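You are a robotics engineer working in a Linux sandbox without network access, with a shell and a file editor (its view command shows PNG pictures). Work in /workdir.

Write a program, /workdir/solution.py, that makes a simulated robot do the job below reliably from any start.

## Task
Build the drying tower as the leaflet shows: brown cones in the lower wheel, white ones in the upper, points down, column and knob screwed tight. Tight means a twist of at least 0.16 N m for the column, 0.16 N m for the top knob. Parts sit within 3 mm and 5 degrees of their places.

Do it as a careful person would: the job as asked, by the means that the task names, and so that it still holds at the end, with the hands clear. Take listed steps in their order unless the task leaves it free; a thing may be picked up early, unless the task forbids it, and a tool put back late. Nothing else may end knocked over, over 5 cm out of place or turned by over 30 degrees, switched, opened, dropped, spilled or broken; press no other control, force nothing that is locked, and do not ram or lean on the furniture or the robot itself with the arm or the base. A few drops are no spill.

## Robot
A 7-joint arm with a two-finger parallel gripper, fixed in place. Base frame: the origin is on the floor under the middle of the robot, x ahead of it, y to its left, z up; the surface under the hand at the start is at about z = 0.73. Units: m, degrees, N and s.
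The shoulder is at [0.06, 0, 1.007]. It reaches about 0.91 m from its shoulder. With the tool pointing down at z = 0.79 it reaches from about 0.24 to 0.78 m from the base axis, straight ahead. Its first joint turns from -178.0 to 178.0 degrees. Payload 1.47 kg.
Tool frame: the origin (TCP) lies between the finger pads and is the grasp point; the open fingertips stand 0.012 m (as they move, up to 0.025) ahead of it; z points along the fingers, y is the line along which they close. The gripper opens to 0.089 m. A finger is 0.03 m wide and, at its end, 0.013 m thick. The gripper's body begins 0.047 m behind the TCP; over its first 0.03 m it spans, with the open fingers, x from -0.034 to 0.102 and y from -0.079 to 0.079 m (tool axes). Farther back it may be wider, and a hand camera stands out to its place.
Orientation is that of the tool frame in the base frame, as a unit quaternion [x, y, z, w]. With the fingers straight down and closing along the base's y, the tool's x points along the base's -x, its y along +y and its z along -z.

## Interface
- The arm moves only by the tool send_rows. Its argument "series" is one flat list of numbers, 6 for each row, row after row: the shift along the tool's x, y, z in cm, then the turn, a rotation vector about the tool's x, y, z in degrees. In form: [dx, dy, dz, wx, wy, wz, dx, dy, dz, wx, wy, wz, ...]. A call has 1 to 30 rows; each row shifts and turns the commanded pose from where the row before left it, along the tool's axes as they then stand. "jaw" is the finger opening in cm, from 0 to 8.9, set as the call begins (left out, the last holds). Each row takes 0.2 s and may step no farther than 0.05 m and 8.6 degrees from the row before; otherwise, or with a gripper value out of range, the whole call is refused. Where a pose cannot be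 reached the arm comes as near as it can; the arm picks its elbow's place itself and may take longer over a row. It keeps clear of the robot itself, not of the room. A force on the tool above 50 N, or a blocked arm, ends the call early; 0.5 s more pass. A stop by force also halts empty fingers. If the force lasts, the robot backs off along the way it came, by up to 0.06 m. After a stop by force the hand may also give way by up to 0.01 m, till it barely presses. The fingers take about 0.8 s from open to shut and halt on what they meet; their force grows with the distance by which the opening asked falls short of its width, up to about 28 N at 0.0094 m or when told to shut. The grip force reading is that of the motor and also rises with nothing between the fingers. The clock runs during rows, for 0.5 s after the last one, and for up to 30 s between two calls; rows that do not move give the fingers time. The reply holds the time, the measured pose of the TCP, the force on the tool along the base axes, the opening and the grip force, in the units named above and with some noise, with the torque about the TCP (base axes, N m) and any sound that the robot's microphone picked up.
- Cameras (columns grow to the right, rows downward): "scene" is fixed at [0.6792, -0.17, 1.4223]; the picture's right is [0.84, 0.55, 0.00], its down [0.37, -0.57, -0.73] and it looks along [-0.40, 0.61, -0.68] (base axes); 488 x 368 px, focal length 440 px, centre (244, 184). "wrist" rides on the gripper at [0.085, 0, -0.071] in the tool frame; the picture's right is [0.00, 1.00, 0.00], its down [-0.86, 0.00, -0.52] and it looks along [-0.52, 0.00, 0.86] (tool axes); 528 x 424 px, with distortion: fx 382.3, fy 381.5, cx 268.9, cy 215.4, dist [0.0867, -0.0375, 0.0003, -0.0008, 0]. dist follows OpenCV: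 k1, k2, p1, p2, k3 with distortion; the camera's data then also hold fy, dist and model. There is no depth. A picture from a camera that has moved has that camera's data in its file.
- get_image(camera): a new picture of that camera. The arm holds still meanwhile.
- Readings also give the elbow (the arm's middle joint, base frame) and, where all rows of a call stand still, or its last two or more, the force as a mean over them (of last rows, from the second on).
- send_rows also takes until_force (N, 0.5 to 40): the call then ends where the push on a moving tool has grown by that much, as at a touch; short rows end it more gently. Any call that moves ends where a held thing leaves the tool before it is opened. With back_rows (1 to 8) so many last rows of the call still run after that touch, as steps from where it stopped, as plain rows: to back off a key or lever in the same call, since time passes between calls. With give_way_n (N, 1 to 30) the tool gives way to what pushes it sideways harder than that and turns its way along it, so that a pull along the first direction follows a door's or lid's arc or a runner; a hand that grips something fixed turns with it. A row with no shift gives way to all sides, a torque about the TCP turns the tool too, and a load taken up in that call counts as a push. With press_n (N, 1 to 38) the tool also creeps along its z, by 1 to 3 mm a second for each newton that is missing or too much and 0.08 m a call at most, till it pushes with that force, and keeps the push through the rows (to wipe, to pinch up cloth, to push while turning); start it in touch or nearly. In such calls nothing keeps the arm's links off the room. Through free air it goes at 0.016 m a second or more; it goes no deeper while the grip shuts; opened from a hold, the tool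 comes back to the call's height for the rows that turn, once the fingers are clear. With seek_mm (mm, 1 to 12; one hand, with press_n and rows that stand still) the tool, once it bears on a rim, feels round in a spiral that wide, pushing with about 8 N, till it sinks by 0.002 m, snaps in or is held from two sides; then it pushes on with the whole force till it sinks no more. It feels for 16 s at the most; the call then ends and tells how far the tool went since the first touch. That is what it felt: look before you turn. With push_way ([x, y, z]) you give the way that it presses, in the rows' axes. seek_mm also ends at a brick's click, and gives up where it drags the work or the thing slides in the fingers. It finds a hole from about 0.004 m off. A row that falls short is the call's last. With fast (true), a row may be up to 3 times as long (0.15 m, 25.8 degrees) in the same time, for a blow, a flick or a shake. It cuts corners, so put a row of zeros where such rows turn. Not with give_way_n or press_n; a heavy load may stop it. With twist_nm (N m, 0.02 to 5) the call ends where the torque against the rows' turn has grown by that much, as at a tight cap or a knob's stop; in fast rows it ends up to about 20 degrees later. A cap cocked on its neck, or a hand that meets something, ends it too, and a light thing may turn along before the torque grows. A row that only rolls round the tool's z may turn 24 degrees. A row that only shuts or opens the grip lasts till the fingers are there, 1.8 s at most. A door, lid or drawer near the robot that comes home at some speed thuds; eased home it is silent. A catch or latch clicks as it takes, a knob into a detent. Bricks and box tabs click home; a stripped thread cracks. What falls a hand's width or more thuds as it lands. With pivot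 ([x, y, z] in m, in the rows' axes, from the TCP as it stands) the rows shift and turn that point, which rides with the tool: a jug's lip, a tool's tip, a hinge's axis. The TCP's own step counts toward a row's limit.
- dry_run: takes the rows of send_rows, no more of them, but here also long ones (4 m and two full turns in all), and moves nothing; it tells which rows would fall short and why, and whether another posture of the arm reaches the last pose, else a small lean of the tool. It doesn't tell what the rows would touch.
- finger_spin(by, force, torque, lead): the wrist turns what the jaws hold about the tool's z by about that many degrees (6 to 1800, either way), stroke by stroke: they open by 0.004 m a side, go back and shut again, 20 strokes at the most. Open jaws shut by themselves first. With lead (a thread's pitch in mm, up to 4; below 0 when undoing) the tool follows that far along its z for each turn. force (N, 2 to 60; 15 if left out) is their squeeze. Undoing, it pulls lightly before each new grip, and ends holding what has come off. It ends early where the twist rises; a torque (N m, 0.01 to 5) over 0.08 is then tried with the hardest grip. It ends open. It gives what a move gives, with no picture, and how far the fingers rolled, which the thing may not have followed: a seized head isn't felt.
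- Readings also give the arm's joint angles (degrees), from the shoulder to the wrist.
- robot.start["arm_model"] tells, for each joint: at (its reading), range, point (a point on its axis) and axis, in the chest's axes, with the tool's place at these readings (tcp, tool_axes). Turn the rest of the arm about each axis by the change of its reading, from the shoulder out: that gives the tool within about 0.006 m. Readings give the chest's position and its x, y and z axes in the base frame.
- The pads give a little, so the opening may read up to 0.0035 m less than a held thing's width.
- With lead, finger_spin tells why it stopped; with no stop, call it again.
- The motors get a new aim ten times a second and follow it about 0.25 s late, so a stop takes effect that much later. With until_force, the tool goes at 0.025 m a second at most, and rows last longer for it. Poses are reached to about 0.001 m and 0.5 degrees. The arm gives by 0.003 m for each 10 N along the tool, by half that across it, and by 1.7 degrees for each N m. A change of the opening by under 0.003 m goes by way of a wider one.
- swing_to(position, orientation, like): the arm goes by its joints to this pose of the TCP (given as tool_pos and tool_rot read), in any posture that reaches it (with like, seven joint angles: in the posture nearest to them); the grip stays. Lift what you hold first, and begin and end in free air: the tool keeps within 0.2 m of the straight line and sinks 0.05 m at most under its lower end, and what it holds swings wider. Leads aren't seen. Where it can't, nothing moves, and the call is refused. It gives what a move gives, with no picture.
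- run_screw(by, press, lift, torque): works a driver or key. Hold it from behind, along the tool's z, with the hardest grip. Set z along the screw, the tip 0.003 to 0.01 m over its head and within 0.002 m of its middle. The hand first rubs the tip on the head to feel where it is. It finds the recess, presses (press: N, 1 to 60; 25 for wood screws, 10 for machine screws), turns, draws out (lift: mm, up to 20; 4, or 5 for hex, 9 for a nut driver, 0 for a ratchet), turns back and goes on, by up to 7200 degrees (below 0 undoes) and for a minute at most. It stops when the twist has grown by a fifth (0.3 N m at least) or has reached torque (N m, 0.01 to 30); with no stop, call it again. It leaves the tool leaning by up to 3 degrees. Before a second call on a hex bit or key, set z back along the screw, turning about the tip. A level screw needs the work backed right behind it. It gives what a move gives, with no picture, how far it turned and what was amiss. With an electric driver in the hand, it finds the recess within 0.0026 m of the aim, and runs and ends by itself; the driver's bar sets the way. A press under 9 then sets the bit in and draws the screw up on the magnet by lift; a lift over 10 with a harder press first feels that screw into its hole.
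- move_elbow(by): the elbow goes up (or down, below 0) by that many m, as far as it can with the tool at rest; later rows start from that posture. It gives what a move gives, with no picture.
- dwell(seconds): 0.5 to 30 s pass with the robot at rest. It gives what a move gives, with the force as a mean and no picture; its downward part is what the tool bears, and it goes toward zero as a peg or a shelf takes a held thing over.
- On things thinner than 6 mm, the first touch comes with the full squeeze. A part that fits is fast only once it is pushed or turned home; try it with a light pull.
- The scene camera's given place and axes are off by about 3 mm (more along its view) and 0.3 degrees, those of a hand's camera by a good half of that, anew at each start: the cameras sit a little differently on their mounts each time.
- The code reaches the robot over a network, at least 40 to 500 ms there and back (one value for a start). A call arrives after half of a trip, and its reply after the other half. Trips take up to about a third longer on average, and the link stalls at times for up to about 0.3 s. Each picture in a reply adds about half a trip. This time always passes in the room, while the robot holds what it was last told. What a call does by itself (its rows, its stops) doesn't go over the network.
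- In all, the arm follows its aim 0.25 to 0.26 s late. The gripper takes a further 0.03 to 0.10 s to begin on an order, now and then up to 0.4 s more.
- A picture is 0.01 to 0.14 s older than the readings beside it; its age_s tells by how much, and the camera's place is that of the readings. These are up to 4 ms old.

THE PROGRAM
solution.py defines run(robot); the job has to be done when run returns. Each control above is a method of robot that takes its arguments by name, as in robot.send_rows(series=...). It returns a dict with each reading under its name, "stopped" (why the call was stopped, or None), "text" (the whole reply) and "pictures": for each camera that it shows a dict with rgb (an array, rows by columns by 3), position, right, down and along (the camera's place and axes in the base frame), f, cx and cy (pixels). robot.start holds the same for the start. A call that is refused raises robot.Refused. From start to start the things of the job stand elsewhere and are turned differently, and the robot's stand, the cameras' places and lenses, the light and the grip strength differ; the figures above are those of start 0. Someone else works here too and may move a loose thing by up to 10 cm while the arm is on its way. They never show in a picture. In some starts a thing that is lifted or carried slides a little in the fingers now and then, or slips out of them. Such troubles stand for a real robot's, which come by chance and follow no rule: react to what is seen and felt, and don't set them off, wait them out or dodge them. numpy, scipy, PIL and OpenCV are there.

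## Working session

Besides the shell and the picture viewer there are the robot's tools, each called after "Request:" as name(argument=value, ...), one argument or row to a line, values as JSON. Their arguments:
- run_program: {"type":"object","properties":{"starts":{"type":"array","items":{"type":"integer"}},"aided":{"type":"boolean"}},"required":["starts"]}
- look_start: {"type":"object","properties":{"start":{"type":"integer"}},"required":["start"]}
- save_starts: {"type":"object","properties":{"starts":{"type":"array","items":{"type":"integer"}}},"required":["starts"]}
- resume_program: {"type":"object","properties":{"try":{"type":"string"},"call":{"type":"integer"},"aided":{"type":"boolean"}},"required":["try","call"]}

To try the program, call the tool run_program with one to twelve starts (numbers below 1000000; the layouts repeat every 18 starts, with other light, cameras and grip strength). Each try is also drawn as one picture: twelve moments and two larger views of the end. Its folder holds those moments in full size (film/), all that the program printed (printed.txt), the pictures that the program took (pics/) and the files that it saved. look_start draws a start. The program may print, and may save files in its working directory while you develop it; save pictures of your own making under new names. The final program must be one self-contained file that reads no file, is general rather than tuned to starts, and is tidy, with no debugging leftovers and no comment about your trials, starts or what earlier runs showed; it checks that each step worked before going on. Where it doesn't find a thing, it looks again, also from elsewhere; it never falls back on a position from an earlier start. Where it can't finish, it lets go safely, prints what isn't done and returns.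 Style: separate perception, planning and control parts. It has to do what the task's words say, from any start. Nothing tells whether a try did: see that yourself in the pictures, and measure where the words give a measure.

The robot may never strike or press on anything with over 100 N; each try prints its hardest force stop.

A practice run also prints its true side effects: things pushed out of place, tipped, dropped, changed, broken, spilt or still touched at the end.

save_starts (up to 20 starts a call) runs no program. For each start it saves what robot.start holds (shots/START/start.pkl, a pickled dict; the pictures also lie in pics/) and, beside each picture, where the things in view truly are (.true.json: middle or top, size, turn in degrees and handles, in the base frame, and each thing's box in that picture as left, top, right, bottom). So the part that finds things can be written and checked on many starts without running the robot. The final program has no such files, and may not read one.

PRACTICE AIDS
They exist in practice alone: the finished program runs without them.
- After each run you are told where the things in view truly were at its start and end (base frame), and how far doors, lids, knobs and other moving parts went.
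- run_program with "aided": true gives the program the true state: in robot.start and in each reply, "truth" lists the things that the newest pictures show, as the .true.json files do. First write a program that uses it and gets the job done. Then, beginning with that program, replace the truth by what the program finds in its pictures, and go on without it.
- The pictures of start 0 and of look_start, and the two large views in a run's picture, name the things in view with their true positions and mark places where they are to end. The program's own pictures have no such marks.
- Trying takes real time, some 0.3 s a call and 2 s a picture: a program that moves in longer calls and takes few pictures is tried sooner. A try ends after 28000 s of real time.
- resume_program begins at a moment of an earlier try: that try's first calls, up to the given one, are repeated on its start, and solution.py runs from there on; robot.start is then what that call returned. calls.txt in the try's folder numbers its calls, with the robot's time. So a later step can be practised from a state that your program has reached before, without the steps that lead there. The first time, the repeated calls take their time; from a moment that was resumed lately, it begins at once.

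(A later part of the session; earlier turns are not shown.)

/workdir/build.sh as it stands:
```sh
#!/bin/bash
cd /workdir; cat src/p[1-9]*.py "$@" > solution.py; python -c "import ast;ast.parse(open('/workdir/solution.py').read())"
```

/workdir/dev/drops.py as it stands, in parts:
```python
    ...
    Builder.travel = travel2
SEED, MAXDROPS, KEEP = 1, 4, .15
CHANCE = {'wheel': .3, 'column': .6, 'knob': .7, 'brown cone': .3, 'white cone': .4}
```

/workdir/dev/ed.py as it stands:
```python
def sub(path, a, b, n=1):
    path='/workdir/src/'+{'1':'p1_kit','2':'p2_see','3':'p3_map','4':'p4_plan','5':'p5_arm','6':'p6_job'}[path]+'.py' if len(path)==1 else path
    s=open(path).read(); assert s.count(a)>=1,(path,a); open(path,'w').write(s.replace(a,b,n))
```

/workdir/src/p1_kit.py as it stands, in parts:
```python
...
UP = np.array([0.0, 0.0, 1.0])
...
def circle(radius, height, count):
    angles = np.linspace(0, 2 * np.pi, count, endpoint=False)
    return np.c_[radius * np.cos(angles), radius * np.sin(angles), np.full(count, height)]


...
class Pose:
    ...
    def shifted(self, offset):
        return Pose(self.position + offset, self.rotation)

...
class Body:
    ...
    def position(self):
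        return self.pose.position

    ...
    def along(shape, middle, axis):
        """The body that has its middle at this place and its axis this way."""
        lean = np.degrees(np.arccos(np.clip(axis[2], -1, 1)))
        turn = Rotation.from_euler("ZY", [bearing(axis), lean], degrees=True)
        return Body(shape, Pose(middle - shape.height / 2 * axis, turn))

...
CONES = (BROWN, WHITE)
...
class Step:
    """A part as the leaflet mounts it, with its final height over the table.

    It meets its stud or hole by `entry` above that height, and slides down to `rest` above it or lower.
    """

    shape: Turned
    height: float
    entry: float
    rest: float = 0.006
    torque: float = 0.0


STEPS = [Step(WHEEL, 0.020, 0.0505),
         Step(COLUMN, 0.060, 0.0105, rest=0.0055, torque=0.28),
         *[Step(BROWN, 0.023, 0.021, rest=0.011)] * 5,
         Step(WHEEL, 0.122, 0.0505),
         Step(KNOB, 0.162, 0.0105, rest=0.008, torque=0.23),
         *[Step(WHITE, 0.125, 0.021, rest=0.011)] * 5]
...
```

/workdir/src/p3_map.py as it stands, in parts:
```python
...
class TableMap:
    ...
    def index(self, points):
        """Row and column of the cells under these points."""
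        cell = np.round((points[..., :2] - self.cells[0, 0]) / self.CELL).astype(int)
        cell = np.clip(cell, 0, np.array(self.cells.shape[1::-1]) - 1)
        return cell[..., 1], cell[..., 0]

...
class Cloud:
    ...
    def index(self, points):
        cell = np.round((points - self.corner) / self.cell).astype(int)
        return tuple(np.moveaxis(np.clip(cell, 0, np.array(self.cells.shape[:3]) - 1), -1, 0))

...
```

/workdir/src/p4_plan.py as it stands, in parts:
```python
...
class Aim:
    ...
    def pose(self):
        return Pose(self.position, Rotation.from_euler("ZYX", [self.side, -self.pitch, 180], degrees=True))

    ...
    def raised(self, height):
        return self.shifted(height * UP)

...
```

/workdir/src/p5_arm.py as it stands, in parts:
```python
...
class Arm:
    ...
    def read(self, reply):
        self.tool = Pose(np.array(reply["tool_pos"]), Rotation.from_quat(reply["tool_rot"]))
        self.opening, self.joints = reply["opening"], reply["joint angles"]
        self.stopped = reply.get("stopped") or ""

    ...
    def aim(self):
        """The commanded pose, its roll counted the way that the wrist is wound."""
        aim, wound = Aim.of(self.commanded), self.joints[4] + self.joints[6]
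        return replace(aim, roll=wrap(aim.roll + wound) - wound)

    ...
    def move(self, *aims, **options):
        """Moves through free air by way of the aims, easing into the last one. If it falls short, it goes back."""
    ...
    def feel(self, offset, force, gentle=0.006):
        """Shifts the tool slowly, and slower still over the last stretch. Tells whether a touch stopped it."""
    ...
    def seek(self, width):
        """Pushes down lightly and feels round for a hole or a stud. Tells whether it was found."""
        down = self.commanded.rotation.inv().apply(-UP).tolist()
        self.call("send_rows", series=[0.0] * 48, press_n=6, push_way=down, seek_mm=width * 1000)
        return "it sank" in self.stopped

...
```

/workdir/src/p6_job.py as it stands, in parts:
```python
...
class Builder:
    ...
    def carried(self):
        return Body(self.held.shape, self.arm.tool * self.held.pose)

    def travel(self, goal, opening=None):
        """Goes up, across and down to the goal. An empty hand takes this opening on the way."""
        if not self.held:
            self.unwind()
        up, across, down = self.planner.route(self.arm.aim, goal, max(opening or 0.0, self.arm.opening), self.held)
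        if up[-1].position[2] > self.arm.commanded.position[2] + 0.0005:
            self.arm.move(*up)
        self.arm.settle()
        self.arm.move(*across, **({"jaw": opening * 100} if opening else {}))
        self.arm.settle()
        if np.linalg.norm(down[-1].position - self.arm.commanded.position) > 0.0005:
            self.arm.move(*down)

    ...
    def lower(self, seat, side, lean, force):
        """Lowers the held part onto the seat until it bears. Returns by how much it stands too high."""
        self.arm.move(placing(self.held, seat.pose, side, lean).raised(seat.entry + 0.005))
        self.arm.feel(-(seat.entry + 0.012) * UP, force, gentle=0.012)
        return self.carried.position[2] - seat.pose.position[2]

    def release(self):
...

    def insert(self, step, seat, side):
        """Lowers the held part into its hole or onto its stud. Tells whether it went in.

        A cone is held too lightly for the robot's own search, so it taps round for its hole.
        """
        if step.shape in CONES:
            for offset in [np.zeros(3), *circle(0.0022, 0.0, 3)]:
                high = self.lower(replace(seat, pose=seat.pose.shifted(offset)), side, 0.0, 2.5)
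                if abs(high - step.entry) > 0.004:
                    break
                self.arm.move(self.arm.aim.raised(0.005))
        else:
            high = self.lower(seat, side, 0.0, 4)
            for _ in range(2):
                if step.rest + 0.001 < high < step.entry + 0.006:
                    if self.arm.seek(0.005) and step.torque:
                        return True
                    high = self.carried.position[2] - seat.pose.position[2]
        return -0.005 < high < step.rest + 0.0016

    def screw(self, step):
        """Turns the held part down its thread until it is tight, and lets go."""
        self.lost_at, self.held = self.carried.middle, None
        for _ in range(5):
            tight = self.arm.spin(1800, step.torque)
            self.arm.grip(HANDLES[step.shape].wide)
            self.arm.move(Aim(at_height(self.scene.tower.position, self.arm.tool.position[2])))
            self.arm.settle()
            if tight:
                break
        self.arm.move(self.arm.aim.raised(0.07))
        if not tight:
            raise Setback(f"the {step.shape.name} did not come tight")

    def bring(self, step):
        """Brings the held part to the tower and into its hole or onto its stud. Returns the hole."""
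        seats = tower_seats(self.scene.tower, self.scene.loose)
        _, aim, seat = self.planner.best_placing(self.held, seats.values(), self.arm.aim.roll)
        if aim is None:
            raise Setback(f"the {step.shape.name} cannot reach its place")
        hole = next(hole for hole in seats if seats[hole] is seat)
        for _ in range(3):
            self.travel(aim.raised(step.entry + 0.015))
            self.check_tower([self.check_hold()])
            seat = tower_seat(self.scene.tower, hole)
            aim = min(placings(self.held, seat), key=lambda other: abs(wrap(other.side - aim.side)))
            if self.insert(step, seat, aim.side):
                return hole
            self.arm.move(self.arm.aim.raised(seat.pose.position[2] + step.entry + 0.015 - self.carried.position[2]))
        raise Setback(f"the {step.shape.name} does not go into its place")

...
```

Request:
run_program(
  starts=[100,101,102,103,104,105,106,107,108,109,110,111],
)

```text
start 100: the program ran to its end; ended at 1011 s after 302 calls; force stops 0; side effects: none; picture: runs/033_start100/film.png
truly, at the start (base frame, m): tower foot middle [0.568, 0.272, 0.765], turned 14.0 degrees; cone wheel middle [0.356, 0.276, 0.75], turned -43.0 degrees; cone wheel middle [0.592, 0.455, 0.75], turned -82.0 degrees; brown cone middle [0.473, -0.071, 0.78], turned -94.0 degrees; brown cone middle [0.471, -0.109, 0.78], turned -94.0 degrees; brown cone middle [0.468, -0.147, 0.78], turned -94.0 degrees; brown cone middle [0.466, -0.184, 0.78], turned -94.0 degrees; brown cone middle [0.463, -0.222, 0.78], turned -94.0 degrees; white cone middle [0.518, -0.074, 0.78], turned -94.0 degrees; white cone middle [0.515, -0.111, 0.78], turned -94.0 degrees; white cone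 middle [0.508, -0.225, 0.78], turned -94.0 degrees; column middle [0.356, 0.525, 0.786], turned -73.0 degrees; top knob middle [0.522, 0.007, 0.741], turned -62.0 degrees; carrying block middle [0.491, -0.148, 0.745], turned -94.0 degrees; leaflet middle [0.799, 0.105, 0.863], turned -97.0 degrees
truly, at the end (base frame, m): tower foot middle [0.568, 0.271, 0.765], turned 14.0 degrees; cone wheel middle [0.567, 0.272, 0.872], turned -42.0 degrees; cone wheel middle [0.568, 0.271, 0.77], turned -116.0 degrees; brown cone middle [0.56, 0.316, 0.795], turned 13.0 degrees; brown cone middle [0.522, 0.277, 0.795], turned -73.0 degrees; white cone middle [0.602, 0.241, 0.897], turned -60.0 degrees; white cone middle [0.522, 0.276, 0.897], turned -54.0 degrees; white cone middle [0.558, 0.316, 0.897], turned -62.0 degrees; white cone middle [0.549, 0.229, 0.897], turned -24.0 degrees; white cone middle [0.607, 0.294, 0.897], turned -39.0 degrees; top knob middle [0.568, 0.271, 0.904], turned -88.0 degrees; leaflet middle [0.799, 0.105, 0.863], turned -97.0 degrees
The drying tower is built.

start 101: the program ran to its end; ended at 1413 s after 577 calls; force stops 0; side effects: none; picture: runs/033_start101/film.png
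truly, at the start (base frame, m): tower foot middle [0.343, 0.388, 0.765], turned -118.0 degrees; cone wheel middle [0.189, 0.553, 0.75], turned 135.0 degrees; cone wheel middle [0.21, 0.794, 0.75], turned -71.0 degrees; brown cone middle [0.538, 0.347, 0.78], turned -58.0 degrees; brown cone middle [0.558, 0.315, 0.78], turned -58.0 degrees; brown cone middle [0.578, 0.283, 0.78], turned -58.0 degrees; brown cone middle [0.598, 0.251, 0.78], turned -58.0 degrees; brown cone middle [0.618, 0.218, 0.78], turned -58.0 degrees; white cone middle [0.576, 0.371, 0.78], turned -58.0 degrees; white cone middle [0.597, 0.339, 0.78], turned -58.0 degrees; white cone middle [0.617, 0.307, 0.78], turned -58.0 degrees; white cone middle [0.637, 0.274, 0.78], turned -58.0 degrees; white cone middle [0.657, 0.242, 0.78], turned -58.0 degrees; column middle [0.246, 0.624, 0.786], turned -58.0 degrees; top knob middle [0.401, 0.626, 0.741], turned 44.0 degrees
truly, at the end (base frame, m): tower foot middle [0.343, 0.387, 0.765], turned -119.0 degrees; cone wheel middle [0.343, 0.387, 0.872], turned 122.0 degrees; cone wheel middle [0.342, 0.387, 0.77], turned -165.0 degrees; brown cone middle [0.34, 0.341, 0.795], turned -28.0 degrees; brown cone middle [0.385, 0.371, 0.795], turned -83.0 degrees; white cone middle [0.385, 0.369, 0.897], turned -40.0 degrees; white cone middle [0.298, 0.376, 0.897], turned -12.0 degrees; white cone middle [0.318, 0.425, 0.897], turned -43.0 degrees; white cone middle [0.339, 0.341, 0.897], turned -103.0 degrees; white cone middle [0.372, 0.423, 0.897], turned -27.0 degrees; top knob middle [0.343, 0.387, 0.904], turned 28.0 degrees; carrying block middle [0.597, 0.295, 0.745], turned -58.0 degrees
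The drying tower is built.

start 102: the program ran to its end; ended at 1016 s after 423 calls; force stops 0; side effects: none; picture: runs/033_start102/film.png
truly, at the start (base frame, m): tower foot middle [0.275, 0.481, 0.765], turned 148.0 degrees; cone wheel middle [0.064, 0.537, 0.75], turned 134.0 degrees; cone wheel middle [0.197, 0.671, 0.75], turned -64.0 degrees; brown cone middle [0.415, 0.34, 0.78], turned -74.0 degrees; brown cone middle [0.425, 0.304, 0.78], turned -74.0 degrees; brown cone middle [0.436, 0.267, 0.78], turned -74.0 degrees; brown cone middle [0.446, 0.231, 0.78], turned -74.0 degrees; brown cone middle [0.457, 0.194, 0.78], turned -74.0 degrees; white cone middle [0.458, 0.353, 0.78], turned -74.0 degrees; white cone middle [0.469, 0.316, 0.78], turned -74.0 degrees; white cone middle [0.479, 0.279, 0.78], turned -74.0 degrees; white cone middle [0.489, 0.243, 0.78], turned -74.0 degrees; white cone middle [0.5, 0.206, 0.78], turned -74.0 degrees; column middle [-0.039, 0.59, 0.786], turned -37.0 degrees; top knob middle [0.187, 0.3, 0.741], turned -9.0 degrees; carrying block middle [0.457, 0.273, 0.745], turned -74.0 degrees
truly, at the end (base frame, m): tower foot middle [0.275, 0.481, 0.765], turned 148.0 degrees; cone wheel middle [0.275, 0.481, 0.872], turned 136.0 degrees; cone wheel middle [0.276, 0.481, 0.77], turned -79.0 degrees; brown cone middle [0.284, 0.436, 0.795], turned -75.0 degrees; brown cone middle [0.236, 0.458, 0.795], turned -79.0 degrees; brown cone middle [0.321, 0.475, 0.795], turned -114.0 degrees; white cone middle [0.296, 0.522, 0.897], turned -50.0 degrees; white cone middle [0.283, 0.436, 0.897], turned -30.0 degrees; white cone middle [0.32, 0.475, 0.897], turned -27.0 degrees; white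 cone middle [0.243, 0.513, 0.897], turned -53.0 degrees; white cone middle [0.235, 0.46, 0.897], turned -55.0 degrees; top knob middle [0.275, 0.481, 0.904], turned -4.0 degrees; carrying block middle [0.457, 0.273, 0.745], turned -74.0 degrees; leaflet middle [0.609, 0.561, 0.863], turned -33.0 degrees
The drying tower is built.

start 103: the program ran to its end; ended at 972 s after 381 calls; force stops 0; side effects: none; picture: runs/033_start103/film.png
truly, at the start (base frame, m): tower foot middle [0.369, 0.369, 0.765], turned 39.0 degrees; cone wheel middle [0.158, 0.413, 0.75], turned -21.0 degrees; cone wheel middle [0.236, 0.598, 0.75], turned -43.0 degrees; brown cone middle [0.404, 0.185, 0.78], turned -27.0 degrees; brown cone middle [0.438, 0.168, 0.78], turned -27.0 degrees; brown cone middle [0.472, 0.151, 0.78], turned -27.0 degrees; brown cone middle [0.505, 0.133, 0.78], turned -27.0 degrees; brown cone middle [0.539, 0.116, 0.78], turned -27.0 degrees; white cone middle [0.424, 0.225, 0.78], turned -27.0 degrees; white cone middle [0.458, 0.208, 0.78], turned -27.0 degrees; white cone middle [0.492, 0.191, 0.78], turned -27.0 degrees; white cone middle [0.526, 0.173, 0.78], turned -27.0 degrees; white cone middle [0.56, 0.156, 0.78], turned -27.0 degrees; column middle [0.022, 0.547, 0.786], turned -43.0 degrees; top knob middle [0.235, 0.316, 0.741], turned -171.0 degrees; carrying block middle [0.482, 0.171, 0.745], turned -27.0 degrees
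truly, at the end (base frame, m): tower foot middle [0.367, 0.365, 0.765], turned 39.0 degrees; cone wheel middle [0.367, 0.365, 0.872], turned -23.0 degrees; cone wheel middle [0.367, 0.365, 0.77], turned -94.0 degrees; brown cone middle [0.364, 0.319, 0.795], turned 21.0 degrees; brown cone middle [0.41, 0.348, 0.795], turned -18.0 degrees; brown cone middle [0.322, 0.354, 0.795], turned 18.0 degrees; white cone middle [0.363, 0.319, 0.897], turned -2.0 degrees; white cone middle [0.41, 0.346, 0.897], turned -5.0 degrees; white cone middle [0.343, 0.404, 0.897], turned 29.0 degrees; white cone middle [0.322, 0.354, 0.897], turned 30.0 degrees; white cone middle [0.397, 0.4, 0.897], turned 50.0 degrees; column middle [0.367, 0.365, 0.847], turned -70.0 degrees; top knob middle [0.367, 0.365, 0.904], turned 46.0 degrees; carrying block middle [0.482, 0.171, 0.745], turned -27.0 degrees; leaflet middle [0.65, 0.471, 0.863], turned -49.0 degrees
The drying tower is built.

start 104: the program ran to its end; ended at 934 s after 385 calls; force stops 0; side effects: none; picture: runs/033_start104/film.png
truly, at the start (base frame, m): tower foot middle [0.342, 0.452, 0.765], turned -46.0 degrees; cone wheel middle [0.16, 0.562, 0.75], turned -135.0 degrees; cone wheel middle [0.376, 0.672, 0.75], turned 37.0 degrees; brown cone middle [0.479, 0.396, 0.78], turned -58.0 degrees; brown cone middle [0.499, 0.364, 0.78], turned -58.0 degrees; brown cone middle [0.519, 0.331, 0.78], turned -58.0 degrees; brown cone middle [0.539, 0.299, 0.78], turned -58.0 degrees; brown cone middle [0.559, 0.267, 0.78], turned -58.0 degrees; white cone middle [0.517, 0.42, 0.78], turned -58.0 degrees; white cone middle [0.537, 0.387, 0.78], turned -58.0 degrees; white cone middle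 [0.557, 0.355, 0.78], turned -58.0 degrees; white cone middle [0.577, 0.323, 0.78], turned -58.0 degrees; white cone middle [0.597, 0.291, 0.78], turned -58.0 degrees; column middle [0.248, 0.761, 0.786], turned -69.0 degrees; top knob middle [0.259, 0.374, 0.741], turned -125.0 degrees
truly, at the end (base frame, m): tower foot middle [0.342, 0.452, 0.765], turned -46.0 degrees; cone wheel middle [0.342, 0.452, 0.872], turned -152.0 degrees; cone wheel middle [0.343, 0.452, 0.77], turned 65.0 degrees; brown cone middle [0.302, 0.429, 0.795], turned -80.0 degrees; brown cone middle [0.309, 0.484, 0.795], turned 73.0 degrees; white cone middle [0.362, 0.494, 0.897], turned -43.0 degrees; white cone middle [0.301, 0.43, 0.897], turned -62.0 degrees; white cone middle [0.31, 0.484, 0.897], turned -56.0 degrees; white cone middle [0.388, 0.446, 0.897], turned -37.0 degrees; white cone middle [0.35, 0.407, 0.897], turned -17.0 degrees; top knob middle [0.342, 0.452, 0.904], turned 108.0 degrees; carrying block middle [0.538, 0.343, 0.745], turned -58.0 degrees
The drying tower is built.

start 105: the program ran to its end; ended at 988 s after 410 calls; force stops 0; side effects: none; picture: runs/033_start105/film.png
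truly, at the start (base frame, m): tower foot middle [0.297, 0.327, 0.765], turned -42.0 degrees; cone wheel middle [0.191, 0.466, 0.75], turned -89.0 degrees; cone wheel middle [0.3, 0.669, 0.75], turned 13.0 degrees; brown cone middle [0.41, 0.44, 0.78], turned -50.0 degrees; brown cone middle [0.434, 0.41, 0.78], turned -50.0 degrees; brown cone middle [0.459, 0.381, 0.78], turned -50.0 degrees; brown cone middle [0.483, 0.352, 0.78], turned -50.0 degrees; brown cone middle [0.508, 0.323, 0.78], turned -50.0 degrees; white cone middle [0.444, 0.469, 0.78], turned -50.0 degrees; white cone middle [0.469, 0.44, 0.78], turned -50.0 degrees; white cone middle [0.493, 0.41, 0.78], turned -50.0 degrees; white cone middle [0.518, 0.381, 0.78], turned -50.0 degrees; white cone middle [0.542, 0.352, 0.78], turned -50.0 degrees; column middle [0.11, 0.72, 0.786], turned -61.0 degrees; top knob middle [0.411, 0.574, 0.741], turned -59.0 degrees; carrying block middle [0.476, 0.396, 0.745], turned -50.0 degrees
truly, at the end (base frame, m): tower foot middle [0.297, 0.327, 0.765], turned -42.0 degrees; cone wheel middle [0.298, 0.327, 0.872], turned -87.0 degrees; cone wheel middle [0.298, 0.327, 0.77], turned -17.0 degrees; brown cone middle [0.27, 0.364, 0.795], turned -63.0 degrees; brown cone middle [0.255, 0.312, 0.795], turned 23.0 degrees; white cone middle [0.323, 0.365, 0.897], turned -47.0 degrees; white cone middle [0.3, 0.281, 0.897], turned -42.0 degrees; white cone middle [0.342, 0.314, 0.897], turned -40.0 degrees; white cone middle [0.255, 0.311, 0.897], turned -62.0 degrees; white cone middle [0.269, 0.363, 0.897], turned -31.0 degrees; top knob middle [0.297, 0.327, 0.904], turned -102.0 degrees; carrying block middle [0.476, 0.396, 0.745], turned -50.0 degrees
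The drying tower is built.

start 106: the program ran to its end; ended at 1012 s after 370 calls; force stops 0; side effects: none; picture: runs/033_start106/film.png
truly, at the start (base frame, m): tower foot middle [0.336, 0.023, 0.765], turned -173.0 degrees; cone wheel middle [0.411, 0.265, 0.75], turned 94.0 degrees; cone wheel middle [0.564, 0.319, 0.75], turned -7.0 degrees; brown cone middle [0.467, -0.055, 0.78], turned -88.0 degrees; brown cone middle [0.468, -0.093, 0.78], turned -88.0 degrees; brown cone middle [0.47, -0.131, 0.78], turned -88.0 degrees; brown cone middle [0.471, -0.168, 0.78], turned -88.0 degrees; brown cone middle [0.473, -0.206, 0.78], turned -88.0 degrees; white cone middle [0.512, -0.053, 0.78], turned -88.0 degrees; white cone middle [0.513, -0.091, 0.78], turned -88.0 degrees; white cone middle [0.515, -0.129, 0.78], turned -88.0 degrees; white cone middle [0.516, -0.167, 0.78], turned -88.0 degrees; white cone middle [0.518, -0.205, 0.78], turned -88.0 degrees; column middle [0.337, 0.404, 0.786], turned -106.0 degrees; top knob middle [0.585, -0.034, 0.741], turned -31.0 degrees; carrying block middle [0.492, -0.13, 0.745], turned -88.0 degrees
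truly, at the end (base frame, m): tower foot middle [0.336, 0.023, 0.765], turned -173.0 degrees; cone wheel middle [0.336, 0.023, 0.872], turned 74.0 degrees; cone wheel middle [0.336, 0.023, 0.77], turned -69.0 degrees; brown cone middle [0.298, 0.048, 0.795], turned 2.0 degrees; brown cone middle [0.3, -0.006, 0.795], turned -149.0 degrees; brown cone middle [0.348, 0.067, 0.795], turned 1.0 degrees; white cone middle [0.352, -0.021, 0.897], turned -51.0 degrees; white cone middle [0.298, 0.048, 0.897], turned -75.0 degrees; white cone middle [0.348, 0.067, 0.897], turned -14.0 degrees; white cone middle [0.299, -0.006, 0.897], turned -52.0 degrees; white cone middle [0.382, 0.024, 0.897], turned -60.0 degrees; column middle [0.336, 0.023, 0.847], turned -141.0 degrees; top knob middle [0.336, 0.023, 0.904], turned -20.0 degrees; carrying block middle [0.492, -0.13, 0.745], turned -88.0 degrees
The drying tower is built.

start 107: the program ran to its end; ended at 946 s after 349 calls; force stops 0; side effects: none; picture: runs/033_start107/film.png
truly, at the start (base frame, m): tower foot middle [0.391, 0.458, 0.765], turned -128.0 degrees; cone wheel middle [0.205, 0.575, 0.75], turned 47.0 degrees; cone wheel middle [0.276, 0.745, 0.75], turned -120.0 degrees; brown cone middle [0.43, 0.275, 0.78], turned -39.0 degrees; brown cone middle [0.46, 0.251, 0.78], turned -39.0 degrees; brown cone middle [0.489, 0.227, 0.78], turned -39.0 degrees; brown cone middle [0.519, 0.204, 0.78], turned -39.0 degrees; brown cone middle [0.549, 0.18, 0.78], turned -39.0 degrees; white cone middle [0.458, 0.31, 0.78], turned -39.0 degrees; white cone middle [0.488, 0.286, 0.78], turned -39.0 degrees; white cone middle [0.517, 0.262, 0.78], turned -39.0 degrees; white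 cone middle [0.547, 0.239, 0.78], turned -39.0 degrees; white cone middle [0.577, 0.215, 0.78], turned -39.0 degrees; column middle [0.033, 0.66, 0.786], turned -79.0 degrees; top knob middle [0.43, 0.582, 0.741], turned -152.0 degrees; carrying block middle [0.503, 0.245, 0.745], turned -39.0 degrees
truly, at the end (base frame, m): tower foot middle [0.391, 0.457, 0.765], turned -128.0 degrees; cone wheel middle [0.39, 0.458, 0.872], turned 49.0 degrees; cone wheel middle [0.391, 0.458, 0.77], turned -165.0 degrees; brown cone middle [0.434, 0.441, 0.795], turned -71.0 degrees; brown cone middle [0.388, 0.412, 0.795], turned -100.0 degrees; brown cone middle [0.346, 0.446, 0.795], turned 18.0 degrees; white cone middle [0.366, 0.498, 0.897], turned -23.0 degrees; white cone middle [0.432, 0.44, 0.897], turned -14.0 degrees; white cone middle [0.346, 0.448, 0.897], turned -33.0 degrees; white cone middle [0.386, 0.412, 0.897], turned -16.0 degrees; white cone middle [0.421, 0.493, 0.897], turned 51.0 degrees; column middle [0.391, 0.457, 0.847], turned -127.0 degrees; top knob middle [0.391, 0.457, 0.904], turned -166.0 degrees; carrying block middle [0.503, 0.245, 0.745], turned -39.0 degrees; leaflet middle [0.645, 0.709, 0.863], turned -40.0 degrees
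The drying tower is built.

start 108: the program ran to its end; ended at 965 s after 351 calls; force stops 0; side effects: none; picture: runs/033_start108/film.png
truly, at the start (base frame, m): tower foot middle [0.254, 0.35, 0.765], turned -80.0 degrees; cone wheel middle [0.414, 0.527, 0.75], turned -33.0 degrees; cone wheel middle [0.229, 0.633, 0.75], turned -43.0 degrees; brown cone middle [0.431, 0.297, 0.78], turned -41.0 degrees; brown cone middle [0.46, 0.272, 0.78], turned -41.0 degrees; brown cone middle [0.489, 0.248, 0.78], turned -41.0 degrees; brown cone middle [0.517, 0.223, 0.78], turned -41.0 degrees; brown cone middle [0.546, 0.198, 0.78], turned -41.0 degrees; white cone middle [0.46, 0.331, 0.78], turned -41.0 degrees; white cone middle [0.489, 0.307, 0.78], turned -41.0 degrees; white cone middle [0.518, 0.282, 0.78], turned -41.0 degrees; white cone middle [0.547, 0.257, 0.78], turned -41.0 degrees; white cone middle [0.576, 0.232, 0.78], turned -41.0 degrees; column middle [0.031, 0.634, 0.786], turned -31.0 degrees; top knob middle [0.163, 0.55, 0.741], turned -73.0 degrees
truly, at the end (base frame, m): tower foot middle [0.254, 0.349, 0.765], turned -80.0 degrees; cone wheel middle [0.254, 0.349, 0.872], turned -81.0 degrees; cone wheel middle [0.254, 0.349, 0.77], turned -80.0 degrees; brown cone middle [0.3, 0.342, 0.795], turned -5.0 degrees; brown cone middle [0.262, 0.304, 0.795], turned 15.0 degrees; brown cone middle [0.213, 0.327, 0.795], turned -39.0 degrees; white cone middle [0.299, 0.341, 0.897], turned 9.0 degrees; white cone middle [0.261, 0.303, 0.897], turned -10.0 degrees; white cone middle [0.222, 0.38, 0.897], turned -26.0 degrees; white cone middle [0.213, 0.327, 0.897], turned -24.0 degrees; white cone middle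 [0.275, 0.39, 0.897], turned -4.0 degrees; column middle [0.254, 0.349, 0.847], turned -75.0 degrees; top knob middle [0.254, 0.349, 0.904], turned -87.0 degrees; carrying block middle [0.503, 0.265, 0.745], turned -41.0 degrees
The drying tower is built.

start 109: the program ran to its end; ended at 974 s after 370 calls; force stops 0; side effects: none; picture: runs/033_start109/film.png
truly, at the start (base frame, m): tower foot middle [0.422, 0.397, 0.765], turned 44.0 degrees; cone wheel middle [0.186, 0.464, 0.75], turned -124.0 degrees; cone wheel middle [0.23, 0.728, 0.75], turned 163.0 degrees; brown cone middle [0.507, 0.267, 0.78], turned -22.0 degrees; brown cone middle [0.542, 0.252, 0.78], turned -22.0 degrees; brown cone middle [0.578, 0.238, 0.78], turned -22.0 degrees; brown cone middle [0.613, 0.224, 0.78], turned -22.0 degrees; brown cone middle [0.648, 0.209, 0.78], turned -22.0 degrees; white cone middle [0.524, 0.308, 0.78], turned -22.0 degrees; white cone middle [0.559, 0.294, 0.78], turned -22.0 degrees; white cone middle [0.595, 0.28, 0.78], turned -22.0 degrees; white cone middle [0.63, 0.265, 0.78], turned -22.0 degrees; white cone middle [0.665, 0.251, 0.78], turned -22.0 degrees; column middle [0.287, 0.616, 0.786], turned -71.0 degrees; top knob middle [0.329, 0.248, 0.741], turned -8.0 degrees; carrying block middle [0.586, 0.259, 0.745], turned -22.0 degrees
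truly, at the end (base frame, m): tower foot middle [0.422, 0.397, 0.765], turned 44.0 degrees; cone wheel middle [0.422, 0.396, 0.872], turned -171.0 degrees; cone wheel middle [0.422, 0.396, 0.77], turned 119.0 degrees; brown cone middle [0.416, 0.35, 0.795], turned 6.0 degrees; brown cone middle [0.399, 0.437, 0.795], turned 107.0 degrees; brown cone middle [0.377, 0.387, 0.795], turned 9.0 degrees; white cone middle [0.462, 0.375, 0.897], turned 67.0 degrees; white cone middle [0.414, 0.351, 0.897], turned -14.0 degrees; white cone middle [0.401, 0.437, 0.897], turned 28.0 degrees; white cone middle [0.377, 0.39, 0.897], turned 20.0 degrees; white cone middle [0.455, 0.429, 0.897], turned 48.0 degrees; top knob middle [0.422, 0.397, 0.904], turned 153.0 degrees; leaflet middle [0.593, 0.594, 0.863], turned -34.0 degrees; carrying block middle [0.586, 0.259, 0.745], turned -22.0 degrees
The drying tower is built.

start 110: the program ran to its end; ended at 1082 s after 416 calls; force stops 0; side effects: none; picture: runs/033_start110/film.png
truly, at the start (base frame, m): tower foot middle [0.338, 0.488, 0.765], turned -110.0 degrees; cone wheel middle [0.08, 0.537, 0.75], turned -38.0 degrees; cone wheel middle [0.202, 0.658, 0.75], turned -136.0 degrees; brown cone middle [0.43, 0.361, 0.78], turned -59.0 degrees; brown cone middle [0.449, 0.328, 0.78], turned -59.0 degrees; brown cone middle [0.469, 0.295, 0.78], turned -59.0 degrees; brown cone middle [0.488, 0.263, 0.78], turned -59.0 degrees; brown cone middle [0.508, 0.23, 0.78], turned -59.0 degrees; white cone middle [0.468, 0.384, 0.78], turned -59.0 degrees; white cone middle [0.488, 0.351, 0.78], turned -59.0 degrees; white cone middle [0.507, 0.318, 0.78], turned -59.0 degrees; white cone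 middle [0.527, 0.286, 0.78], turned -59.0 degrees; white cone middle [0.546, 0.253, 0.78], turned -59.0 degrees; column middle [0.014, 0.742, 0.786], turned -34.0 degrees; top knob middle [0.42, 0.607, 0.741], turned 95.0 degrees; carrying block middle [0.488, 0.307, 0.745], turned -59.0 degrees
truly, at the end (base frame, m): tower foot middle [0.338, 0.488, 0.765], turned -110.0 degrees; cone wheel middle [0.338, 0.488, 0.872], turned -85.0 degrees; cone wheel middle [0.338, 0.488, 0.77], turned -156.0 degrees; brown cone middle [0.295, 0.469, 0.795], turned -47.0 degrees; brown cone middle [0.308, 0.522, 0.795], turned 3.0 degrees; white cone middle [0.361, 0.528, 0.897], turned -43.0 degrees; white cone middle [0.343, 0.442, 0.897], turned -37.0 degrees; white cone middle [0.383, 0.477, 0.897], turned -35.0 degrees; white cone middle [0.297, 0.469, 0.897], turned -18.0 degrees; white cone middle [0.309, 0.522, 0.897], turned -29.0 degrees; top knob middle [0.338, 0.488, 0.904], turned -39.0 degrees; carrying block middle [0.488, 0.307, 0.745], turned -59.0 degrees; leaflet middle [0.492, 0.774, 0.863], turned -46.0 degrees
The drying tower is built.

start 111: the program ran to its end; ended at 967 s after 378 calls; force stops 0; side effects: none; picture: runs/033_start111/film.png
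truly, at the start (base frame, m): tower foot middle [0.138, 0.406, 0.765], turned 21.0 degrees; cone wheel middle [-0.03, 0.572, 0.75], turned -164.0 degrees; cone wheel middle [0.217, 0.752, 0.75], turned -132.0 degrees; brown cone middle [0.379, 0.39, 0.78], turned -61.0 degrees; brown cone middle [0.397, 0.356, 0.78], turned -61.0 degrees; brown cone middle [0.416, 0.323, 0.78], turned -61.0 degrees; brown cone middle [0.434, 0.29, 0.78], turned -61.0 degrees; brown cone middle [0.452, 0.257, 0.78], turned -61.0 degrees; white cone middle [0.418, 0.411, 0.78], turned -61.0 degrees; white cone middle [0.437, 0.378, 0.78], turned -61.0 degrees; white cone middle [0.455, 0.345, 0.78], turned -61.0 degrees; white cone middle [0.474, 0.312, 0.78], turned -61.0 degrees; white cone middle [0.492, 0.278, 0.78], turned -61.0 degrees; column middle [0.09, 0.639, 0.786], turned -30.0 degrees; top knob middle [0.202, 0.593, 0.741], turned -70.0 degrees
truly, at the end (base frame, m): tower foot middle [0.138, 0.404, 0.765], turned 21.0 degrees; cone wheel middle [0.138, 0.404, 0.872], turned 151.0 degrees; cone wheel middle [0.138, 0.405, 0.77], turned 151.0 degrees; brown cone middle [0.157, 0.363, 0.795], turned -64.0 degrees; brown cone middle [0.184, 0.41, 0.795], turned -56.0 degrees; brown cone middle [0.105, 0.373, 0.795], turned -12.0 degrees; white cone middle [0.147, 0.45, 0.897], turned -166.0 degrees; white cone middle [0.105, 0.373, 0.897], turned 7.0 degrees; white cone middle [0.098, 0.427, 0.897], turned 20.0 degrees; white cone middle [0.184, 0.41, 0.897], turned 25.0 degrees; white cone middle [0.157, 0.362, 0.897], turned 11.0 degrees; column middle [0.138, 0.404, 0.847], turned -22.0 degrees; top knob middle [0.138, 0.404, 0.904], turned -59.0 degrees; carrying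 block middle [0.435, 0.334, 0.745], turned -61.0 degrees
The drying tower is built.
```

```bash
cd /workdir && cp solution.py dev/fallback_033.py && grep -n -B6 -A8 "high=13.2" runs/032_start66/dev.log | cut -c1-260; grep -h "tower share" runs/03[12]*/dev.log | grep -v "moved \[0. 0. 0.\]" | cut -c1-120; ls runs/033_start103 runs/033_start103/film
```

```text
7-#19 t=43.2 cpu=12 take wheel(0.68@78 z20) lean 0 r=0.685 roll=0 pitch=0 J=[87, 15, -24, 113, 7, 53, 128]
8-  locate wheel share 0.81 moved [-0.3 -0.7  0. ] 1.9 err [-0.5 -0.6  0. ] lean 0.0/0 yaw -0.3
9-  locate wheel share 0.72 moved [-0.1 -0.5  0. ] 0.0 err [-0.5 -1.2  0. ] lean 0.0/0 yaw -0.3
10-#29 t=67.2 cpu=14 mount wheel J=[74, 54, 7, 62, -6, 64, 3]
11-  held wheel at [-0.2  0.  51.8] same o=0.032 err [-0.3 -0.7  0.5] lean 0.3/0 yaw -0.9
12-  tower share 0.77 moved [0. 0. 0.] [0. 0.] err [ 0.4 -0.4  0.2] lean 0.0/0
13:  lowered high=13.2 r=0.527 roll=-1 pitch=0 off [ 0.3 -1.   0. ]
14-    #34 send_rows p=[0.2744, 0.4756, 0.8019] F=[0.7, -1.1, 4.8] o=0.032 J=[62, 22, 4, 117, -2, 40, 2] ['the tool went since the first touch: [-0.0013, -0.0049, -0.0002]']
15-  tower share 0.68 moved [-1.  -5.1  0. ] [-1.  0.] err [ 0.4 -0.5  0. ] lean 0.0/0 yaw -0.6
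16-  seated wheel share 0.73 dz 0.4 lean 0.1 err [ 0.4 -0.5  0. ] lean 0.0/0 yaw -0.6
17-#37 t=98.0 cpu=16 take column(0.60@99 z56) lean 0 r=0.599 roll=0 pitch=0 J=[62, 18, 4, 116, -2, 46, 1]
18-  locate column share 0.67 moved [-0.5 -0.5  0. ] 0.0 err [-0.1 -0.1  0.2] lean 0.0/0
19-  locate column share 0.49 moved [ 0.4 -0.7  0. ] 0.0 err [ 0.3 -0.8  0.2] lean 0.0/0
20-#48 t=117.0 cpu=17 mount column J=[83, 34, 20, 94, -14, 54, 8]
21-  held column at [ 0.5 -0.  72.1] same o=0.0248 err [-0.4 -0.5  0.4] lean 0.0/0
  tower share 0.77 moved [-0.2 -2.4  0. ] [0.5 0. ] err [-1.   0.1  0. ] lean 0.0/0 yaw -0.2
  tower share 0.68 moved [-1.  -5.1  0. ] [-1.  0.] err [ 0.4 -0.5  0. ] lean 0.0/0 yaw -0.6
runs/033_start103:
calls.txt
film
film.png
pics
printed.txt
solution.py

runs/033_start103/film:
00_0s.png
01_32s.png
02_72s.png
03_111s.png
04_135s.png
05_274s.png
06_330s.png
07_410s.png
08_497s.png
09_674s.png
10_833s.png
11_972s.png
```

```bash
cd /workdir && cat > dev/ends.py <<'E'
import glob,sys
from PIL import Image, ImageDraw
D=sorted(glob.glob(f'/workdir/runs/{sys.argv[1]}_*')); W,H=400,300
S=Image.new('RGB',(W*4,H*((len(D)+3)//4)))
for i,d in enumerate(D):
    im=Image.open(sorted(glob.glob(d+'/film/*.png'))[-1]).convert('RGB').resize((W,H)); ImageDraw.Draw(im).text((4,4),d.split('/')[-1],fill='yellow'); S.paste(im,(i%4*W,i//4*H))
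S.save('/workdir/tmp/m.png')
E
python dev/ends.py 033; grep -h "seek\|first touch" runs/03[12]*/dev.log | sed -E 's/J=\[[^]]*\]//; s/p=\[[^]]*\]//' | cut -c1-210
```

```text
    #177 send_rows  F=[-1.2, 0.4, -1.6] o=0.0296  ['the tool went since the first touch: [-0.0005, -0.0007, -0.0369]', 'stopped in row 8: it sank and bears again, or is held from two sides; the commanded pose i
    #52 send_rows  F=[0.2, 0.6, -0.9] o=0.0318  ['the tool went since the first touch: [0.0006, -0.0006, -0.0363]', 'stopped in row 8: it sank and bears again, or is held from two sides; the commanded pose is n
    #216 send_rows  F=[-1.3, -0.2, 6.4] o=0.032  ['the tool went since the first touch: [0.0004, -0.0008, -0.0001]']
    #260 send_rows  F=[0.0, 1.7, 0.3] o=0.0289  ['the tool went since the first touch: [0.0009, -0.0018, -0.0032]', 'stopped in row 8: it sank and bears again, or is held from two sides; the commanded pose is n
    #32 send_rows  F=[0.7, -1.7, 5.6] o=0.0293  ['the tool went since the first touch: [0.0001, -0.0024, -0.0006]']
    #246 send_rows  F=[-0.1, -0.4, -1.8] o=0.0294  ['the tool went since the first touch: [-0.0014, -0.0004, -0.0368]', 'stopped in row 8: it sank and bears again, or is held from two sides; the commanded pose 
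    #265 send_rows  F=[0.1, -0.3, -0.1] o=0.0287  ['the tool went since the first touch: [-0.0013, 0.0001, -0.0033]', 'stopped in row 8: it sank and bears again, or is held from two sides; the commanded pose is
    #40 send_rows  F=[0.4, 0.2, -2.9] o=0.0316  ['the tool went since the first touch: [-0.0004, -0.0011, -0.0004]', 'stopped in row 8: it sank and bears again, or is held from two sides; the commanded pose is 
    #188 send_rows  F=[0.4, -0.2, -1.1] o=0.0317  ['the tool went since the first touch: [-0.0009, 0.0008, 0.0001]', 'stopped in row 8: it sank and bears again, or is held from two sides; the commanded pose is 
    #193 send_rows  F=[-0.3, -0.6, -1.1] o=0.0294  ['the tool went since the first touch: [0.0003, -0.0012, -0.0002]', 'stopped in row 8: it sank and bears again, or is held from two sides; the commanded pose i
    #266 send_rows  F=[1.2, -1.2, 1.2] o=0.03  ['the tool went since the first touch: [-0.0015, -0.001, -0.0032]', 'stopped in row 8: it sank and bears again, or is held from two sides; the commanded pose is no
    #34 send_rows  F=[0.7, -1.1, 4.8] o=0.032  ['the tool went since the first touch: [-0.0013, -0.0049, -0.0002]']
    #351 send_rows  F=[-0.1, 1.7, -0.2] o=0.0295  ['the tool went since the first touch: [-0.0003, -0.0005, 0.0]', 'stopped in row 8: it sank and bears again, or is held from two sides; the commanded pose is no
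    #86 send_rows  F=[1.1, -0.2, -1.8] o=0.0318  ['the tool went since the first touch: [-0.0005, -0.0009, 0.0001]', 'stopped in row 8: it sank and bears again, or is held from two sides; the commanded pose is 
    #315 send_rows  F=[0.4, 0.2, -3.0] o=0.0296  ['the tool went since the first touch: [-0.0007, -0.0002, 0.0]', 'stopped in row 8: it sank and bears again, or is held from two sides; the commanded pose is now
    #74 send_rows  F=[-0.7, -0.7, -2.0] o=0.0294  ['the tool went since the first touch: [-0.0004, -0.0004, -0.0364]', 'stopped in row 8: it sank and bears again, or is held from two sides; the commanded pose i
```

View /workdir/tmp/m.png

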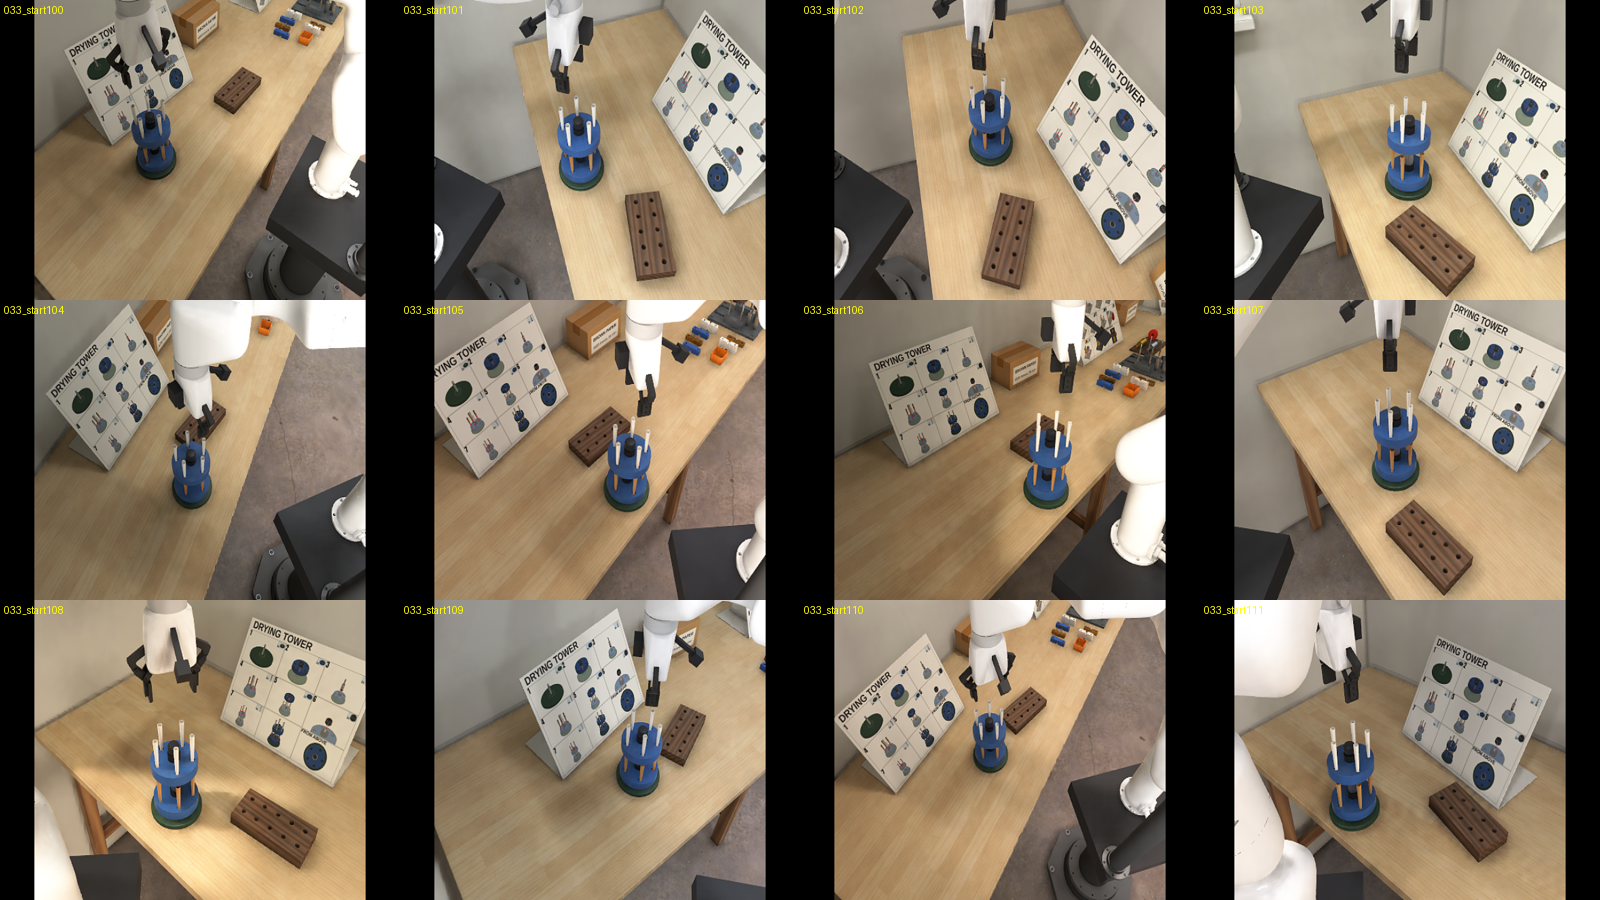

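```bash
cd /workdir && python - <<'E'
exec(open('/workdir/dev/ed.py').read())
sub('6','''    def travel(self, goal, opening=None):''','''    def height_over(self, seat):
        return self.carried.position[2] - seat.pose.position[2]

    def travel(self, goal, opening=None):''')
sub('6','''force, gentle=0.012)
        return self.carried.position[2] - seat.pose.position[2]
''','''force, gentle=0.012)
        return self.height_over(seat)
''')
s=open('src/p6_job.py').read()
a=s.index('    def insert(self'); b=s.index('    def screw(self')
s=s[:a]+'''    def insert_cone(self, step, seat, side):
        """Lowers the held cone into its hole, and taps round for it after a miss. Tells whether it went in."""
        for offset in [np.zeros(3), *circle(0.0022, 0.0, 3)]:
            high = self.lower(replace(seat, pose=seat.pose.shifted(offset)), side, 0.0, 2.5)
            if abs(high - step.entry) > 0.004:
                return -0.005 < high < step.rest
            self.arm.move(self.arm.aim.raised(0.005))
        return False

    def put_on_stud(self, step, seat, side):
        """Lowers the held part onto its stud, and feels round for it after a miss. Tells whether it went on.

        A wheel that catches on its way down is first pushed on, for the search would drag the tower along.
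        """
        self.lower(seat, side, 0.0, 4)
        for _ in range(2):
            if step.rest < self.height_over(seat) < step.entry - 0.005:
                self.arm.feel(-(self.height_over(seat) + 0.005) * UP, 5)
            if step.rest < self.height_over(seat) < step.entry + 0.006 and self.arm.seek(0.005) and step.torque:
                return True
        return -0.005 < self.height_over(seat) < step.rest + 0.0006

'''+s[b:]
open('src/p6_job.py','w').write(s)
sub('6','''            if self.insert(step, seat, aim.side):
                return hole
            self.arm.move(self.arm.aim.raised(seat.pose.position[2] + step.entry + 0.015 - self.carried.position[2]))
''','''            if (self.insert_cone if step.shape in CONES else self.put_on_stud)(step, seat, aim.side):
                return hole
            self.arm.move(self.arm.aim.raised(step.entry + 0.015 - self.height_over(seat)))
''')
sub('1','rest: float = 0.006','rest: float = 0.007')
sub('1','rest=0.0055','rest=0.0065')
sub('1','rest=0.008','rest=0.009')
s=open('src/p1_kit.py').read().replace('rest=0.011','rest=0.0126'); open('src/p1_kit.py','w').write(s)
s=open('dev/drops.py').read()
s=s[:s.index('SEED, MAXDROPS')]+'''SEED, MAXDROPS, KEEP = 2, 3, .2
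CHANCE = {'wheel': .3, 'column': .6, 'knob': .7, 'brown cone': .08, 'white cone': .1}
'''
open('dev/drops.py','w').write(s)
E
grep -n "rest" src/p[1456]*.py | grep -v "rest\.\(way\|best\)\|, rest \|rest, best\|nearest" ; ./build.sh dev/debug.py dev/drops.py
```

```text
src/p1_kit.py:248:    It meets its stud or hole by `entry` above that height, and slides down to `rest` above it or lower.
src/p1_kit.py:254:    rest: float = 0.007
src/p1_kit.py:259:         Step(COLUMN, 0.060, 0.0105, rest=0.0065, torque=0.28),
src/p1_kit.py:260:         *[Step(BROWN, 0.023, 0.021, rest=0.0126)] * 5,
src/p1_kit.py:262:         Step(KNOB, 0.162, 0.0105, rest=0.009, torque=0.23),
src/p1_kit.py:263:         *[Step(WHITE, 0.125, 0.021, rest=0.0126)] * 5]
src/p6_job.py:294:                return -0.005 < high < step.rest
src/p6_job.py:305:            if step.rest < self.height_over(seat) < step.entry - 0.005:
src/p6_job.py:307:            if step.rest < self.height_over(seat) < step.entry + 0.006 and self.arm.seek(0.005) and step.torque:
src/p6_job.py:309:        return -0.005 < self.height_over(seat) < step.rest + 0.0006
```

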